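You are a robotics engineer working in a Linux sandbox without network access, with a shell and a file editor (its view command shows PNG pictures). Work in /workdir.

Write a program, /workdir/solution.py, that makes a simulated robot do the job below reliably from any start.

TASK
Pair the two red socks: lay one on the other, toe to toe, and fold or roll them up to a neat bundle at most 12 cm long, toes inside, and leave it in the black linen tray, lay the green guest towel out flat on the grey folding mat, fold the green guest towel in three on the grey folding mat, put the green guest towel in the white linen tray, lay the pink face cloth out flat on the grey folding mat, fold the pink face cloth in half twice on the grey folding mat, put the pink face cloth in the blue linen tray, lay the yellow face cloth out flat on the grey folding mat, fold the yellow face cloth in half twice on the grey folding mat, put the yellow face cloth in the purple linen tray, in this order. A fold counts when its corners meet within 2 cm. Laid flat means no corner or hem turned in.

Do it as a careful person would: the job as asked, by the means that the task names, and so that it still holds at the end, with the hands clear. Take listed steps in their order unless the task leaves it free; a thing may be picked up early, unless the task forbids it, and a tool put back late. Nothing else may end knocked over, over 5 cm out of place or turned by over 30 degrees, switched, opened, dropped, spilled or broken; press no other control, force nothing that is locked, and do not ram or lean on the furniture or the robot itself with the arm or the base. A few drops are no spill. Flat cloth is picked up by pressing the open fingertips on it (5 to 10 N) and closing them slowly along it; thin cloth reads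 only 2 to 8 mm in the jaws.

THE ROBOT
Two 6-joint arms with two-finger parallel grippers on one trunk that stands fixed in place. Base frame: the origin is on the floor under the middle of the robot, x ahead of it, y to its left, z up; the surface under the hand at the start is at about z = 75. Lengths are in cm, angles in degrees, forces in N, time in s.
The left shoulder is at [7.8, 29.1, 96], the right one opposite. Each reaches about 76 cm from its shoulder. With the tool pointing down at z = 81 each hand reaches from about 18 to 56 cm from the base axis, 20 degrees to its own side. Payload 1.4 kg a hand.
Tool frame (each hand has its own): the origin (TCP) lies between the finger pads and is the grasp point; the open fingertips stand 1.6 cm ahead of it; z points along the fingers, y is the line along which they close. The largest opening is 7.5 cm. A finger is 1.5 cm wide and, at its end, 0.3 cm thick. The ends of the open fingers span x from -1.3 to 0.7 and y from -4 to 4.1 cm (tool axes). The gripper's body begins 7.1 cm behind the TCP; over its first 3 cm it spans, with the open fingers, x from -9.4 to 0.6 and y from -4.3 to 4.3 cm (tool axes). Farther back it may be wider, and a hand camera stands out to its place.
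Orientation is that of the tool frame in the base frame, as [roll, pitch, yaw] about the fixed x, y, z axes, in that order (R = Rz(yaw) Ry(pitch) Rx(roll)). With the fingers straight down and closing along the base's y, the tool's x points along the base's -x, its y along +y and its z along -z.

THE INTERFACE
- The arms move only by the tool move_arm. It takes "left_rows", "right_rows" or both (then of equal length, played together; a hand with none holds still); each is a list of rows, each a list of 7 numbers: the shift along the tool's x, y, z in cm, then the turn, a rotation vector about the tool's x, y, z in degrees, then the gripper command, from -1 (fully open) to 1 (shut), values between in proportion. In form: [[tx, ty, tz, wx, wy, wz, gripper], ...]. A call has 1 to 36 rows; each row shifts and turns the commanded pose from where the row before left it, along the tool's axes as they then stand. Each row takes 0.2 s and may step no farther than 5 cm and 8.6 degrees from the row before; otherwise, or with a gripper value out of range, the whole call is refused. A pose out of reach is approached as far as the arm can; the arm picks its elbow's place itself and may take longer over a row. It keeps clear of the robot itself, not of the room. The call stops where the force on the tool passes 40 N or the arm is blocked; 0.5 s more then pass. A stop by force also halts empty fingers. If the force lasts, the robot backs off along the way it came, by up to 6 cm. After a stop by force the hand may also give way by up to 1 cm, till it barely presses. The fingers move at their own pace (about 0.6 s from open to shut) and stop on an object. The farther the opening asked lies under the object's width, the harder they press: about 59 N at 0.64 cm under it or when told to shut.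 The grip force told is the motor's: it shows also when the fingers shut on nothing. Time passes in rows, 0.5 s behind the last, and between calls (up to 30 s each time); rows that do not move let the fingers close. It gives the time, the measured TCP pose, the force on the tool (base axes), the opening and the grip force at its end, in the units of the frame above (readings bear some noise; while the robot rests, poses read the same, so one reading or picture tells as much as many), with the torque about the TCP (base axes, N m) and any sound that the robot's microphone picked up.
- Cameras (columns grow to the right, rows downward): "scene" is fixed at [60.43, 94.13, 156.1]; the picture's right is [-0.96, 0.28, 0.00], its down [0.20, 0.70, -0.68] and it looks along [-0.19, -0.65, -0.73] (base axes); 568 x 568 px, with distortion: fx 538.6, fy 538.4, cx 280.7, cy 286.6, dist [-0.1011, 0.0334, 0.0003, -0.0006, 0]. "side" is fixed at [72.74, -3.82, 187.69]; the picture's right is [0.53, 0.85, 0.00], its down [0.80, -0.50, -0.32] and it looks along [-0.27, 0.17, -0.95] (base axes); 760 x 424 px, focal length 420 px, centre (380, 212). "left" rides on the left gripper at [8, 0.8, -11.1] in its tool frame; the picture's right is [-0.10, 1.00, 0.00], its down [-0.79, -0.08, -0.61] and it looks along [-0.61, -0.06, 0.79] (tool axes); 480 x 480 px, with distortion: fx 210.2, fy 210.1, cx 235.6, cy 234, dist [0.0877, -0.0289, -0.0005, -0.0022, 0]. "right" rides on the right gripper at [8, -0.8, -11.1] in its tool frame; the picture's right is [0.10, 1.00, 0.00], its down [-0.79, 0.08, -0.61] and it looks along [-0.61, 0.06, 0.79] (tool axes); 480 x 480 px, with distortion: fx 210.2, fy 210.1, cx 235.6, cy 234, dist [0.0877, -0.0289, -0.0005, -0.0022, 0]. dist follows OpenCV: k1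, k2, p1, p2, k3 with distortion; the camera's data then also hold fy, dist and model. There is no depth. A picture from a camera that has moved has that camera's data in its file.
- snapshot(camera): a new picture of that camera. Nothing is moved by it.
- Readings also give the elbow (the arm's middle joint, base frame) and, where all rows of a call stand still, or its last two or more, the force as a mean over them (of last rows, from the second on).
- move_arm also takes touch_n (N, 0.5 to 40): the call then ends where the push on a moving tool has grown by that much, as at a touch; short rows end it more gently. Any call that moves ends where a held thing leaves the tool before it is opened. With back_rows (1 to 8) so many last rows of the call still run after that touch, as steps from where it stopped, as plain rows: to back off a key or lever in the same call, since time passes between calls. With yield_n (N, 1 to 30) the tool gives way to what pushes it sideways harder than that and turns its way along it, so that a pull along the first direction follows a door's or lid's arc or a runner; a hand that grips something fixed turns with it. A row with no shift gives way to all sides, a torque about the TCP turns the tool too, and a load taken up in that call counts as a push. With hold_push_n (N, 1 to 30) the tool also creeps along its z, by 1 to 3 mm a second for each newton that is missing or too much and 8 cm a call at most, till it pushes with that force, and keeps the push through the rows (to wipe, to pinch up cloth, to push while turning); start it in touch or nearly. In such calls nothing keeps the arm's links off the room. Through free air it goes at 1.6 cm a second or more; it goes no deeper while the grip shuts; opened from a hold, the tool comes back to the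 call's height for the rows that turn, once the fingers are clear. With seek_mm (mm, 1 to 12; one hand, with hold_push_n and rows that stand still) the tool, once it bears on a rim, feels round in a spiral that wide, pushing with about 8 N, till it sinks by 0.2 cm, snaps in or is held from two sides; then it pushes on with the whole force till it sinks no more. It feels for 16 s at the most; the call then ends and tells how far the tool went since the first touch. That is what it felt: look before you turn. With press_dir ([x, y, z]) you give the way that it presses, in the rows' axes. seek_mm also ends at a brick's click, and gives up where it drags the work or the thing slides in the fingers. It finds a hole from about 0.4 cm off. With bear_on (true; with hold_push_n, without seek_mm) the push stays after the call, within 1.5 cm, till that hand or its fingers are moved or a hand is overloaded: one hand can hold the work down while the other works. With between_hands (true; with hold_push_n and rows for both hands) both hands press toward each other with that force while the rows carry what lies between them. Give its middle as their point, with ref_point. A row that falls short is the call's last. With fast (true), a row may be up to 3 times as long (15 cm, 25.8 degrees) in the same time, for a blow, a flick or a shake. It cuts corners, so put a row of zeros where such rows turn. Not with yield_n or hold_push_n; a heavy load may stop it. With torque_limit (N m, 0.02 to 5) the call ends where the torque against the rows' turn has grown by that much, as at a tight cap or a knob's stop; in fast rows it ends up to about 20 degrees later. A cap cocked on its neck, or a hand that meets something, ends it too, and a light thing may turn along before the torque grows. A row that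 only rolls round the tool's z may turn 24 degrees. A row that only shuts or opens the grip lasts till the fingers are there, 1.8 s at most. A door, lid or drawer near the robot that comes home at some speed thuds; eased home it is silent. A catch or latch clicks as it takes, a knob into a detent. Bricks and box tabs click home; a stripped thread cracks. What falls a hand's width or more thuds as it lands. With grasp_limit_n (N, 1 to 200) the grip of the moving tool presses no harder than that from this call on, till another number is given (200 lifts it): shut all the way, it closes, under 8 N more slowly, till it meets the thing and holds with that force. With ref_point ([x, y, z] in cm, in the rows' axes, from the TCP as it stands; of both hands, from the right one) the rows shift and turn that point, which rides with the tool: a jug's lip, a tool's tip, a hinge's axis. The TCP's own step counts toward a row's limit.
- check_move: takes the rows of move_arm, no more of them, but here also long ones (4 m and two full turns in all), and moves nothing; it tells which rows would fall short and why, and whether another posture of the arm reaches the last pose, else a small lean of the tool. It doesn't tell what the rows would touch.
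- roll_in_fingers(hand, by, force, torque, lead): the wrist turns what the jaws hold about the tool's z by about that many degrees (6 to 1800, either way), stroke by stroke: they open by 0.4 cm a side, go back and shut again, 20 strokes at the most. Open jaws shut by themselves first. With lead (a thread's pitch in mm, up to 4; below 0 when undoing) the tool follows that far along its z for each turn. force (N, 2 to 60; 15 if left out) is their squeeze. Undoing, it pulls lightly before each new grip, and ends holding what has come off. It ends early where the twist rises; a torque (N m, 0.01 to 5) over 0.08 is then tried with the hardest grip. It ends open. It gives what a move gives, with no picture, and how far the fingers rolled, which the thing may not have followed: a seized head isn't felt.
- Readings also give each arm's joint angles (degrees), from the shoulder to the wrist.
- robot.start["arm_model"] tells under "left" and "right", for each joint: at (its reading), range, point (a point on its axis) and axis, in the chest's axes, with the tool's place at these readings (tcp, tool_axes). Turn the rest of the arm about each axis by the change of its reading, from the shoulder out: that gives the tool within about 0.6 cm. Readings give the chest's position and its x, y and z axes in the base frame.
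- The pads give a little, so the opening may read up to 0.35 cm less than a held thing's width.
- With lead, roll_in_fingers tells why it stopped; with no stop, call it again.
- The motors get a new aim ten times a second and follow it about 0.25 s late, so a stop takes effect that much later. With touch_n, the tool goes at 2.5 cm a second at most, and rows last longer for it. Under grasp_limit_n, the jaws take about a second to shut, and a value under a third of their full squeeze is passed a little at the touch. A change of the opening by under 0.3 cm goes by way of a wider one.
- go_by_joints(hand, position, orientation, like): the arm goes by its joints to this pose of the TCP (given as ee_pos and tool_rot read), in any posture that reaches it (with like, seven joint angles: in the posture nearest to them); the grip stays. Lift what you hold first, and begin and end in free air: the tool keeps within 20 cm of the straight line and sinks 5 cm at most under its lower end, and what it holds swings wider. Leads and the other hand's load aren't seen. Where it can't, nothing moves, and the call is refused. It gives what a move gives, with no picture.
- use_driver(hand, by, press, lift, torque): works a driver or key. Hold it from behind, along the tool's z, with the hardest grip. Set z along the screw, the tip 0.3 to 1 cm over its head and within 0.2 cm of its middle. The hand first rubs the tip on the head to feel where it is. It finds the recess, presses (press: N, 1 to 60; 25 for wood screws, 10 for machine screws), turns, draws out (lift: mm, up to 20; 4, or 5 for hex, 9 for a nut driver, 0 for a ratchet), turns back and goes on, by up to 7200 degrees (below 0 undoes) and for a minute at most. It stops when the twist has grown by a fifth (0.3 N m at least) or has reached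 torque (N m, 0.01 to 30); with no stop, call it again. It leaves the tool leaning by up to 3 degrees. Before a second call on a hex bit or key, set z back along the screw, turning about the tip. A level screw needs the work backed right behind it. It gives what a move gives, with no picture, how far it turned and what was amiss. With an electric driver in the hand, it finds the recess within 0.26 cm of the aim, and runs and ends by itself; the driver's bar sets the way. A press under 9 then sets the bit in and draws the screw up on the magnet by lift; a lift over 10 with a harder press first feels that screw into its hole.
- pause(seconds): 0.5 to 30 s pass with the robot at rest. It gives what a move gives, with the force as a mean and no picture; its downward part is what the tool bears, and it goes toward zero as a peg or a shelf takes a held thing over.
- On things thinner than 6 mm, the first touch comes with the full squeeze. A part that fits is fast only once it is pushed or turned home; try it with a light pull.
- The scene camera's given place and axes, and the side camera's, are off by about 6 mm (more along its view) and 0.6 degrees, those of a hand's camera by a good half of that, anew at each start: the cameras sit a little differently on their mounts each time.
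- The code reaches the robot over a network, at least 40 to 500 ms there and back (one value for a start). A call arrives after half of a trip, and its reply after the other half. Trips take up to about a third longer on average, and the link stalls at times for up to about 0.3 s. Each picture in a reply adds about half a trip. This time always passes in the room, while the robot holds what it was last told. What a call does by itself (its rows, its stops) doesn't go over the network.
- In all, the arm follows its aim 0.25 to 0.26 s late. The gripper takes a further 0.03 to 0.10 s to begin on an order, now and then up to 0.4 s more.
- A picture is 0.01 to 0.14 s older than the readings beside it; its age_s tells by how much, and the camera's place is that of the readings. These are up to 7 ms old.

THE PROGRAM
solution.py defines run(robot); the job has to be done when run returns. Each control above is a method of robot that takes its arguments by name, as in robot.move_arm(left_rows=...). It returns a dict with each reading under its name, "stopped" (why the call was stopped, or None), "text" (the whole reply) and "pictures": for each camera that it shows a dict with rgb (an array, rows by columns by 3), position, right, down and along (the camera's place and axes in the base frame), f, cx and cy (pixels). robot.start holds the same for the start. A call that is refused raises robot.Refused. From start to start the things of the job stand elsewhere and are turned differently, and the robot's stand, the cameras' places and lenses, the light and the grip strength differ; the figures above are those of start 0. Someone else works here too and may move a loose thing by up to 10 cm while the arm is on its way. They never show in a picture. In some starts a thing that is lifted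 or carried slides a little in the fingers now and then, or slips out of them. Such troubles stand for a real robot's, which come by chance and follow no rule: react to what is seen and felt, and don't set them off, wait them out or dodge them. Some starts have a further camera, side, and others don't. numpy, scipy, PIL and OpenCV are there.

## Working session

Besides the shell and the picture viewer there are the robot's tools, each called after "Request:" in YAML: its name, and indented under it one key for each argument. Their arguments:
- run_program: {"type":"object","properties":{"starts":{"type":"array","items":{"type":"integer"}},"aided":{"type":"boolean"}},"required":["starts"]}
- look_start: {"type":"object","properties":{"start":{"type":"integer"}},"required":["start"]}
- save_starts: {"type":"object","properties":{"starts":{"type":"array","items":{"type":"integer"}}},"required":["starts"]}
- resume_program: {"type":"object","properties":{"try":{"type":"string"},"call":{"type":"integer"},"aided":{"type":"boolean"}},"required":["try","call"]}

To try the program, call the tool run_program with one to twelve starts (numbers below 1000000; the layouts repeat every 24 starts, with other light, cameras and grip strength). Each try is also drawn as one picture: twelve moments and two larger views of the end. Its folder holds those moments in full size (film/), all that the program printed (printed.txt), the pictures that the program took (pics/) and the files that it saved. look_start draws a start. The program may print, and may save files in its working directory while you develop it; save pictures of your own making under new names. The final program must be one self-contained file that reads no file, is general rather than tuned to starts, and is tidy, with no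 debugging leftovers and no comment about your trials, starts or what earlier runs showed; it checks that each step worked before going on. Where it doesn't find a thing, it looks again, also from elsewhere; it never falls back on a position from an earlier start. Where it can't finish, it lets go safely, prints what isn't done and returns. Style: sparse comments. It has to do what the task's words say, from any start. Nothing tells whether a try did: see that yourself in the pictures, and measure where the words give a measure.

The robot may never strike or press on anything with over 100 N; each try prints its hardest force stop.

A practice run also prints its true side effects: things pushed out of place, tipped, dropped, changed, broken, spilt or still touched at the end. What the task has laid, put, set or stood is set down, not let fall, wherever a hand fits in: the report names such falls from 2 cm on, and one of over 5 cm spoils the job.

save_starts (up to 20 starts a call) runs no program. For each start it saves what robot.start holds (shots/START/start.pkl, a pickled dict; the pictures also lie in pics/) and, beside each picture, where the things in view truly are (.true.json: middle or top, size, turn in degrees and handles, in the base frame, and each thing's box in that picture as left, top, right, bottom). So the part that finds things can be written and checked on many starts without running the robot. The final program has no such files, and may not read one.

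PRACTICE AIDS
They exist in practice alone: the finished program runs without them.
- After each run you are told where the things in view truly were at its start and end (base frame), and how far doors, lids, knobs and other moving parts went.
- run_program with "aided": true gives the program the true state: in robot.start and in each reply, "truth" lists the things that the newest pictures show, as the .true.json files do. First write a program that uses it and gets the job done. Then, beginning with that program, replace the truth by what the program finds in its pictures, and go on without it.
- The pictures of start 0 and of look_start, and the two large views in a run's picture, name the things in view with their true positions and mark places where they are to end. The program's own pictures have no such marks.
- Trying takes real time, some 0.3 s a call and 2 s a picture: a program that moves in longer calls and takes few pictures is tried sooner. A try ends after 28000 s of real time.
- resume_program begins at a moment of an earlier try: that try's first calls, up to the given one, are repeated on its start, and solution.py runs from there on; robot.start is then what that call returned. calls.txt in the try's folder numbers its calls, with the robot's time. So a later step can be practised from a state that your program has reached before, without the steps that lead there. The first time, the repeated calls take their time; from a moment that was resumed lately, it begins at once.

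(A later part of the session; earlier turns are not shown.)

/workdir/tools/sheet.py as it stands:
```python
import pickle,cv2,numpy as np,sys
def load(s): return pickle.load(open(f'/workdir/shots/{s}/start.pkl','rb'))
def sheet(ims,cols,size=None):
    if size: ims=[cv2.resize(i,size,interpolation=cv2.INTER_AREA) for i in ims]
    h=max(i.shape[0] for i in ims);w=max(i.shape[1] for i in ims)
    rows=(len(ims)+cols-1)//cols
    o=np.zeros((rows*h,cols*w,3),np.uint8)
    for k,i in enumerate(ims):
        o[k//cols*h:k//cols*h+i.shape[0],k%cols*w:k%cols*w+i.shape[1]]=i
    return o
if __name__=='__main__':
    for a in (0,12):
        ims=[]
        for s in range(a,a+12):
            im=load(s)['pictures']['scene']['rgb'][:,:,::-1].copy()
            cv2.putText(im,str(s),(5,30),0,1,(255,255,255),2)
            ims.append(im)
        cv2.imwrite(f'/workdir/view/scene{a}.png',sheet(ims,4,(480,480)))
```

```bash
cd /workdir; cat src/d_rig.py; cat tools/feas5.py; cat /tmp/top.py
```

```text
# ---------------------------------------------------------------- motion

CRUISE_Z = 85.0
BLOCKED = 10.0  # plans that cost this much can't be carried out

# tilts (about x and y) and spins (about z) by which a carrying hand may depart from the axes wished for
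OFFSETS = np.array(sorted(((x, y, spin) for x in range(-72, 73, 8) for y in range(-72, 73, 8) if math.hypot(x, y) < 73
                           for spin in (0, 15, -15, 30, -30, 50, -50, 75, -75)), key=norm), float)
OFFSET_TURNS = (Rotation.from_rotvec(OFFSETS * [1, 1, 0], degrees=True)
                * Rotation.from_rotvec(OFFSETS * [0, 0, 1], degrees=True)).as_matrix()


def between(a, b, t):
    return a[0] + t * (b[0] - a[0]), a[1] @ rot(t * rotvec(a[1].T @ b[1]))


def other(hand):
    return HANDS[1 - HANDS.index(hand)]


def jaws(opening):
    return 1 - 2 * min(opening, 7.5) / 7.5


def tip_pose(tip, R):
    return tip - TIP * R[..., 2], R


def parked(hand):
    yaw = 55 * SIDE[hand]
    return at(arm_base(hand) + 22 * toward(yaw), 97), tool_frame(yaw)


class Rig:
    """Moves the hands and takes pictures, all in true poses."""

    def __init__(self, robot):
        self.robot, self.now, self.world = robot, robot.start, World()
        self.command = {h: self.reading(h) for h in HANDS}
        self.grip = {h: jaws(self.gap(h)) for h in HANDS}

    def reading(self, hand):
        R = Rotation.from_euler("xyz", self.now[hand + "_tool_rot"], degrees=True).as_matrix()
        return np.array(self.now[hand + "_ee_pos"], float), R

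    def pose(self, hand):
        return self.world.true_pose(hand, self.reading(hand))

    def tip(self, hand):
        p, R = self.pose(hand)
        return p + TIP * R[:, 2]

    def aim(self, hand):
        return self.world.true_pose(hand, self.command[hand])

    def gap(self, hand):
        return self.now[hand + "_finger_gap"]

    def force(self, hand):
        return np.array(self.now.get(hand + "_mean force", self.now[hand + "_contact_force"]), float)

    def mask_arms(self, view):
        for h in HANDS:
            p, R = self.reading(h)
            if h == view.name:
                view.free[310:, 60:440] = 0
                for s in (-1, 1):
                    y = self.gap(h) / 2
                    finger = [(1.3, y - 0.5, 1.9), (1.3, y + 0.9, 1.9), (1.0, y + 2.9, -5.5), (1.0, y - 0.5, -7),
                              (-5, y - 0.6, -7), (-1.5, y - 0.6, 1.6)]
                    uv = view.project(p + (np.array(finger) * [1, s, 1]) @ R.T)
                    cv2.fillConvexPoly(view.free, cv2.convexHull(uv[uv[:, 0] > -1e3].astype(np.int32)), 0.0)
                continue
            pts = forward(h, inverse(h, *self.pose(h)))[2]
            for uv, depth, r in zip(view.project(pts), (pts - view.pos) @ view.R[:, 2], OUTER_RADII + 0.7):
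                if depth > r and uv[0] > -1e3:
                    cv2.circle(view.free, (int(uv[0]), int(uv[1])), int(view.K[0, 0] * r / depth) + 2, 0.0, -1)
        return view

    def view_of(self, name, pic, **options):
        view = self.mask_arms(View(name, pic))
        return self.world.place(view, self.reading(name) if name in HANDS else None, **options)

    def look(self, name, **options):
        return self.view_of(name, self.robot.snapshot(camera=name)["pictures"][name], **options)

    # planning

    def room(self, hand, p, R):
        """For many poses: the room left to joint limits, robot and table, and the arm's balls."""
        q = self.world.read_joints(hand, p, R)
        pts = forward(hand, q)[2]
        slack = np.minimum(q - LIMITS[:, 0], LIMITS[:, 1] - q).min(1)
        height = (p[:, 2:] + R[:, 2] @ HAND_BALLS[:, :3].T - HAND_BALLS[:, 5]).min(1)
        return np.min([slack / 4, body_gap(hand, pts) - 1.2, height], 0), pts

    def choose(self, wishes, rise=0.0):
        """wishes: hand -> (fingertip, axes to choose from, their costs). Returns the cost and each hand's choice."""
        ranked = []
        for h, (tip, Rs, cost) in wishes.items():
            room, pts = self.room(h, *tip_pose(tip, Rs))
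            if rise:
                room = np.minimum(room, self.room(h, *tip_pose(tip + rise * UP, Rs))[0])
            cost = cost + (room < 0) * (BLOCKED - 5 * room) + 0.3 * np.clip(1.5 - room, 0, 1.5)
            order = np.argsort(cost)[:120]
            ranked.append((order, cost[order], pts[order]))
        if len(ranked) == 1:
            return ranked[0][1][0], {h: ranked[0][0][0] for h in wishes}
        (ia, ca, a), (ib, cb, b) = ranked
        if arm_gaps(a[:1], b[:1]) > 3.5:
            return ca[0] + cb[0], dict(zip(wishes, (ia[0], ib[0])))
        gap = arm_gaps(a, b)
        total = ca[:, None] + cb + 0.6 * np.maximum(3.5 - gap, 0) + (gap < 1.2) * BLOCKED
        i, j = np.unravel_index(total.argmin(), total.shape)
        return total[i, j], dict(zip(wishes, (ia[i], ib[j])))

    def route(self, paths, square=False):
        """paths: hand -> list of (fingertip, axes wished for). Returns the worst cost and poses within reach.
        With `square` the hand rather not turns in a way that would make flat cloth hang askew."""
        poses, last, worst = {h: [] for h in paths}, {}, 0.0
        for stops in zip(*paths.values()):
            for count in (60, len(OFFSETS)):
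                offsets, wishes = OFFSETS[:count], {}
                for h, (tip, R) in zip(paths, stops):
                    cost = ((offsets / [40, 40, 45]) ** 2 + ((offsets - last.get(h, offsets)) / 40) ** 2).sum(1)
                    cost += square * ((offsets[:, :2] @ R[:2, 1]) ** 2 + offsets[:, 2] ** 2) / 12 ** 2
                    wishes[h] = (tip, OFFSET_TURNS[:count] @ R, cost)
                cost, chosen = self.choose(wishes)
                if cost < 0.5:
                    break
            worst = max(worst, cost)
            for h, i in chosen.items():
                last[h] = 0.7 * OFFSETS[i]
                poses[h].append(tip_pose(wishes[h][0], wishes[h][1][i]))
        return worst, poses

    def swing(self, starts, goals):
        """Poses along the joints' straight way, kept high in between, and the least room on it."""
        t, poses, pts, room = np.linspace(0, 1, 13)[:, None], {}, [], 9.0
        for h in HANDS:
            a, b = starts[h], goals.get(h, starts[h])
            q = (1 - t) * inverse(h, *a) + t * inverse(h, *b)
            q[1:-1] = np.clip(q[1:-1], *LIMITS.T)
            p, R, _ = forward(h, q)
            ramps = [end[0][2] + 1.5 * np.linalg.norm(p[:, :2] - end[0][:2], axis=1) for end in (a, b)]
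            p[:, 2] = np.maximum(p[:, 2], np.minimum(np.minimum(*ramps), CRUISE_Z + TIP))
            left, balls = self.room(h, p, R)
            pts.append(balls)
            if h in goals:
                poses[h], room = list(zip(p, R))[1:], min(room, left[1:-1].min() - min(left[0], left[-1], 0) + 0.4)
        gap = np.diag(arm_gaps(*pts))
        needed = np.minimum(np.minimum(gap[0] + 4 * t[:, 0], gap[-1] + 4 - 4 * t[:, 0]), 4.3)
        return poses, min(room, (gap - needed)[1:-1].min() + 0.5)

    # moving

    def play(self, tracks, onward=0, **options):
        """tracks: hand -> list of (position, axes, grip), one a row. Returns why it ended early, or None.
        Up to `onward` times it goes on past a row that falls short or the loss of what a hand held."""
        count, first = max(len(t) for t in tracks.values()), 0
        while first < count:
            rows = {}
            for h, track in tracks.items():
                p, R = self.command[h]
                rows[h + "_rows"] = []
                for i in range(first, min(first + 36, count)):
                    *pose, g = track[min(i, len(track) - 1)]
                    p2, R2, _ = forward(h, self.world.read_joints(h, *pose))
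                    shift, turn = R.T @ (p2 - p), rotvec(R.T @ R2)
                    share = 1 / max(1.0, norm(shift) / 4.95, norm(turn) / 8.5)
                    shift, turn = shift * share * (norm(shift) > 0.02), turn * share * (norm(turn) > 0.05)
                    rows[h + "_rows"].append([float(v) for v in (*shift, *turn, g)])
                    p, R = p + R @ shift, R @ rot(turn)
                self.command[h], self.grip[h] = (p, R), g
            self.now = self.robot.move_arm(**rows, **options)
            why = self.now["stopped"] or next((s for s in self.now["text"].split("\n") if "out of reach" in s), None)
            if not why:
                first += 36
                continue
            for h in tracks:
                self.command[h] = self.reading(h)
            row = re.search(r"row (\d+)", why)
            if not (onward and row and ("out of reach" in why or "left the tool" in why)):
                return why
            first, onward = first + max(1, int(row.group(1))), onward - 1
        return None

    def go(self, poses, step, grip=None, ease=False, **options):
        """Straight through each hand's list of poses, at `step` cm a row at most; the hands pass theirs together."""
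        ways = {h: [self.aim(h)] + p for h, p in poses.items()}
        legs = np.max([[max(norm(b[0] - a[0]) / step, norm(rotvec(a[1].T @ b[1])) / 7.8,
                            np.abs(wrap(inverse(h, *b) - inverse(h, *a)))[:3].max() / 8, 1e-3)
                        for a, b in zip(way, way[1:])] for h, way in ways.items()], 0)
        clock = np.r_[0, np.cumsum(legs)]
        marks = np.linspace(0, clock[-1], math.ceil(clock[-1]) + 1)[1:]
        if ease:
            marks = np.r_[marks[:-1], clock[-1] - marks[0] * vec(0.35, 0, 0)]
        stops = np.interp(marks, clock, np.arange(len(clock)) * (1 - 1e-9))
        return self.play({h: [(*between(way[int(s)], way[int(s) + 1], s % 1), self.grip[h] if grip is None else grip)
                              for s in stops] for h, way in ways.items()}, **options)

    def carry(self, paths, step=3.5, square=False, **options):
        """paths: hand -> list of (fingertip, axes wished for)."""
        why = self.go(self.route(paths, square)[1], step, onward=4, **options)
        if why and "as much as was asked" not in why:
            raise Upset(why)

    def plan_travel(self, goals):
        """The least room on the best way to the goals, and its legs; the hands move together or in turn."""
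        here, aside = {h: self.aim(h) for h in HANDS}, {h: parked(h) for h in HANDS}
        goals = {**aside, **goals}
        plans = [[goals]] + [[{h: goals[h]}, goals] for h in HANDS] + [[{h: aside[h]}, goals] for h in HANDS]
        best = (-1e9, None)
        for plan in plans + [[aside, goals]] + [[{h: aside[h]}, aside, {h: goals[h]}, goals] for h in HANDS]:
            state, legs = dict(here), []
            for leg in plan:
                leg = {h: g for h, g in leg.items() if norm(g[0] - state[h][0]) + norm(g[1] - state[h][1]) > 0.05
                       and not (g is aside[h] and norm(g[0] - state[h][0]) < 3)}
                if leg:
                    legs.append(self.swing(state, leg))
                    state.update(leg)
            room = min((leg[1] for leg in legs), default=0.0)
            if room > best[0]:
                best = (room, [leg[0] for leg in legs])
            if room >= 0:
                break
        return best

    def part_arms(self):
        """Steps each hand away from the other arm. False if they are well apart already."""
        steps = np.array(list(itertools.product((0, -6, 6), (0, -6, 6), (0, 6))))
        for turn, h in enumerate(HANDS * 2):
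            (p, R), (q, S) = self.aim(h), self.aim(other(h))
            room, pts = self.room(h, p + steps, np.array([R] * len(steps)))
            gaps = arm_gaps(pts, self.room(other(h), q[None], S[None])[1])[:, 0]
            if gaps[0] > 10:
                return turn > 0
            self.robot.say("part", h, gaps[0])  #DEV
            self.go({h: [(p + steps[(gaps + 5 * np.minimum(room, 0)).argmax()], R)]}, 3.0)
        return True

    def travel(self, goals):
        """Takes empty hands to their goals; a hand without one stands aside. Returns why they didn't get there, or None."""
        for attempt in range(4):
            room, legs = self.plan_travel(goals)
            if room < -0.5 and attempt < 2 and self.part_arms():
                continue
            why = next(filter(None, (self.go(poses, 4.4, OPEN, ease=True, onward=3) for poses in legs)), None)
            if not (why and "other arm" in why and self.part_arms()):
                break
        return why
exec(open('/workdir/tools/feas4.py').read().split("if __name__")[0])
class O: pass
for no in (17,2,3,21,4,8,1,13,0,12,5,19):
    f,T=setup(no); b=f.berth(20.5,24.5); q=rectangle(b[:2]+(10.5,0),0,(24.5,24.5)); x0=q[:,0].min()
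    qq=rectangle(vec(x0+6.2,b[1]+6.1),0,(13,13)); out=[]
    for t in ('blue','purple'):
      for hd in (vec(0,1),vec(1,0)):
        c,g,way,hang=f.plan_stow(qq,[(hd,0.0)],4,f.trays[t])
        out+=['%s %.1f'%(t[0],c)]+([(hh[0],lean(x),round(x.spot.turn)) for hh,x in g.items()] if g else [])
    b=f.berth(35.3,25.2); tq=rectangle(vec(b[0]+10.6,np.clip(0,f.world.x[1]-8,f.world.x[1]+8)),0,(25.2,14))
    for hd in (vec(-1,0),vec(1,0)):
        c,g,way,hang=f.plan_stow(tq,[(hd,0.0)],3,f.trays['white']); out+=['W %.1f'%c]+([(hh[0],lean(x),round(x.spot.turn)) for hh,x in g.items()] if g else [])
    o=O(); o.centre=f.on_mat(-4,4)
    c,g=f.plan_bundle(o,toward(70),f.trays['black']); out+=['S %.1f'%c]+[(hh[0],x.spot.lean[0],lean(x),round(x.yaw),round(x.spot.turn)) for hh,x in g.items()]
    print(no,f.world.x[1],*out)
def top_corner(view, colour, quad, k, z, LEVEL=0.5, THR=0.62, LEN=45):
    """Where the top layer ends at corner k, by the shadows under its hems; and how rumpled it lies there."""
    axes, cell, margin = np.array([unit(quad[(k + s) % 4] - quad[k]) for s in (1, -1)]), 0.1, 12
    grid = quad[k] + cell * (np.indices((115, 115)).transpose(1, 2, 0) - margin) @ axes
    uv = view.project(raised(grid, z))
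    shade = sample(np.log(view.rgb.sum(2, dtype=np.float32) + 12), uv)
    off = likeness(sample(view.ch, uv), colour) < 0.2
    runs, lines = [], 0
    for axis in (0, 1):
        dark = ndimage.gaussian_filter(shade, np.roll((1.5, 2.5), axis), order=np.roll((2, 0), axis))
        noise = np.median(np.abs(dark[~off])) * 1.5
        edge = np.maximum(np.clip(dark / (LEVEL*0.01+3*noise) , 0, 1), off).astype(np.float32)
        edge = ndimage.maximum_filter1d(edge, 3, axis)
        lines = np.maximum(lines, edge)
        best = 0
        for slope in np.arange(-0.3, 0.31, 0.05):
            ray = cv2.line(np.zeros((2 * LEN + 1,) * 2, np.float32), (LEN, LEN), (2 * LEN, LEN + round(slope * LEN)), 1.0)
            best = np.maximum(best, cv2.filter2D(edge, -1, (ray.T if axis else ray) / ray.sum()))
        runs.append(best)
    score = np.minimum(*runs)[:62, :62]
    depth = np.indices(score.shape).sum(0)
    i, j = np.unravel_index(np.argmax((score > THR) * (depth + 25 * score)), score.shape)
    ripple = float((lines[i + 8:i + 45, j + 8:j + 45] > 0.9).mean())
    return grid[i, j], ripple, (shade, lines, i, j)
```

Request:
resume_program:
  try: "031_start127"
  call: 31
  aided: true

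```text
start 127: the program ran to its end; ended at 98 s after 17 calls; force stops 0; side effects: none; picture: runs/039_start127/film.png
truly, at the start (base frame, cm): linen sock top [65.7, 27.6, 75.4], turned -37.0 degrees; red sock middle [26.6, -8.8, 75.7], its own corners (two of the hem, then the upper outer ends) [[18.2, -20.7, 75.8], [32.5, -11.8, 75.8], [31.3, 5.6, 75.8], [25.7, 4.9, 76.0]], the middle of its top edge [25.2, -11.3, 75.4], 100% lying open; red sock middle [43.1, -11.6, 75.7], its own corners (two of the hem, then the upper outer ends) [[36.7, -24.5, 75.6], [49.4, -13.7, 75.8], [45.5, 3.4, 75.8], [40.0, 1.8, 76.0]], the middle of its top edge [42.1, -14.3, 75.4], 100% lying open; green guest towel middle [58.5, -0.9, 77.0], its own corners [[64.1, 9.4, 75.3], [68.5, -0.9, 75.9], [51.4, -9.3, 75.4], [47.0, 7.5, 75.6]], 34% lying open; grey folding mat top [34.0, -7.8, 75.3], turned 90.0 degrees; linen towel top [32.7, 23.2, 75.4], turned -91.0 degrees; pink face cloth middle [38.6, -41.1, 77.1], its own corners [[29.7, -37.6, 76.5], [35.2, -43.4, 75.3], [42.1, -40.7, 79.4], [34.2, -32.0, 76.4]], 25% lying open; linen pink top [25.4, 41.9, 75.4], turned -91.0 degrees; yellow face cloth middle [62.6, -32.4, 76.9], its own corners [[72.2, -31.2, 78.1], [68.3, -37.9, 75.3], [58.5, -44.5, 76.6], [66.4, -24.9, 75.3]], 31% lying open; linen yellow top [44.0, 41.4, 75.4], turned -90.0 degrees; white linen tray middle [32.7, 23.2, 76.5], turned -91.0 degrees; blue linen tray middle [25.4, 41.9, 76.5], turned -91.0 degrees; purple linen tray middle [44.0, 41.4, 76.5], turned -90.0 degrees
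truly, at the end (base frame, cm): linen sock top [65.7, 27.7, 75.4], turned -37.0 degrees; red sock middle [66.3, 27.3, 77.2], its own corners (two of the hem, then the upper outer ends) [[67.0, 25.6, 76.7], [65.6, 31.3, 80.6], [63.4, 29.4, 75.7], [62.9, 23.9, 75.5]], the middle of its top edge [62.3, 26.4, 77.4], 35% lying open; red sock middle [66.3, 26.8, 77.1], its own corners (two of the hem, then the upper outer ends) [[64.4, 27.5, 76.3], [64.3, 30.7, 79.1], [63.2, 29.1, 76.1], [62.1, 23.9, 76.9]], the middle of its top edge [65.0, 25.7, 76.7], 31% lying open; green guest towel middle [58.5, -0.9, 77.0], its own corners [[64.1, 9.4, 75.3], [68.5, -0.9, 75.9], [51.4, -9.3, 75.4], [47.0, 7.5, 75.6]], 34% lying open; grey folding mat top [34.0, -7.8, 75.3], turned 90.0 degrees; linen towel top [32.7, 23.2, 75.4], turned -91.0 degrees; pink face cloth middle [38.6, -41.1, 77.1], its own corners [[29.7, -37.6, 76.5], [35.2, -43.4, 75.3], [42.1, -40.7, 79.4], [34.2, -32.0, 76.4]], 25% lying open; linen pink top [25.4, 41.9, 75.4], turned -91.0 degrees; yellow face cloth middle [62.6, -32.4, 76.9], its own corners [[72.2, -31.2, 78.1], [68.3, -37.9, 75.3], [58.5, -44.5, 76.6], [66.4, -24.9, 75.3]], 31% lying open; linen yellow top [44.0, 41.4, 75.4], turned -90.0 degrees; purple linen tray middle [44.0, 41.4, 76.5], turned -90.0 degrees; white linen tray middle [32.7, 23.2, 76.5], turned -91.0 degrees; black linen tray middle [65.7, 27.7, 76.5], turned -37.0 degrees; address label middle [37.5, 58.0, 82.5], turned -90.0 degrees; blue linen tray middle [25.4, 41.9, 76.5], turned -91.0 degrees; label feeder middle [40.1, 58.0, 78.7], turned -90.0 degrees
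```

```bash
cd /workdir; cat runs/039_start127/say.txt | cut -c1-400; ls runs/039_start127/v; python3 tools/vs.py 3 480 '039_start127/v/*'
```

```text
[#2 67/5] SOCKS fold 68.32 10.04 [2.7,2.2,0.7,1.4,2.7]
[#2 67/5] pair [-0.2,1.0] [-1.0,-0.2]
[#4 72/14] tray black True [65.0,28.4] -34.0 [0.8,0.6]
[#4 72/14] bundle 1.69 6.38 left 12.85 -77.15 27.0 34.3 75.6
[#6 76/22] close left [-1.0,-1.2] 0.10000000149011612 yaw/lean -77.15 34.3
[#7 78/31] down [30.8,2.0,77.1] [0.4,0.0,3.5]
[#8 84/111] shut [27.0,1.0,76.3] [-0.0,2.1,6.1] 1.82 5.8
[#12 88/190] recheck True [-0.5,0.0] [0.4,0.6]
[#13 92/233] in [0.3,-0.5,0.2] [-3.1,-1.0,1.6] 1.35
[#17 97/269] SOCKS stowed 81.32 9.98 [3.2,2.1,0.5,1.6,2.9]
001_red.pkl
002_tray.pkl
003_close.pkl
004_extra.pkl
005_recheck.pkl
006_extra.pkl
007_red.pkl
7
```

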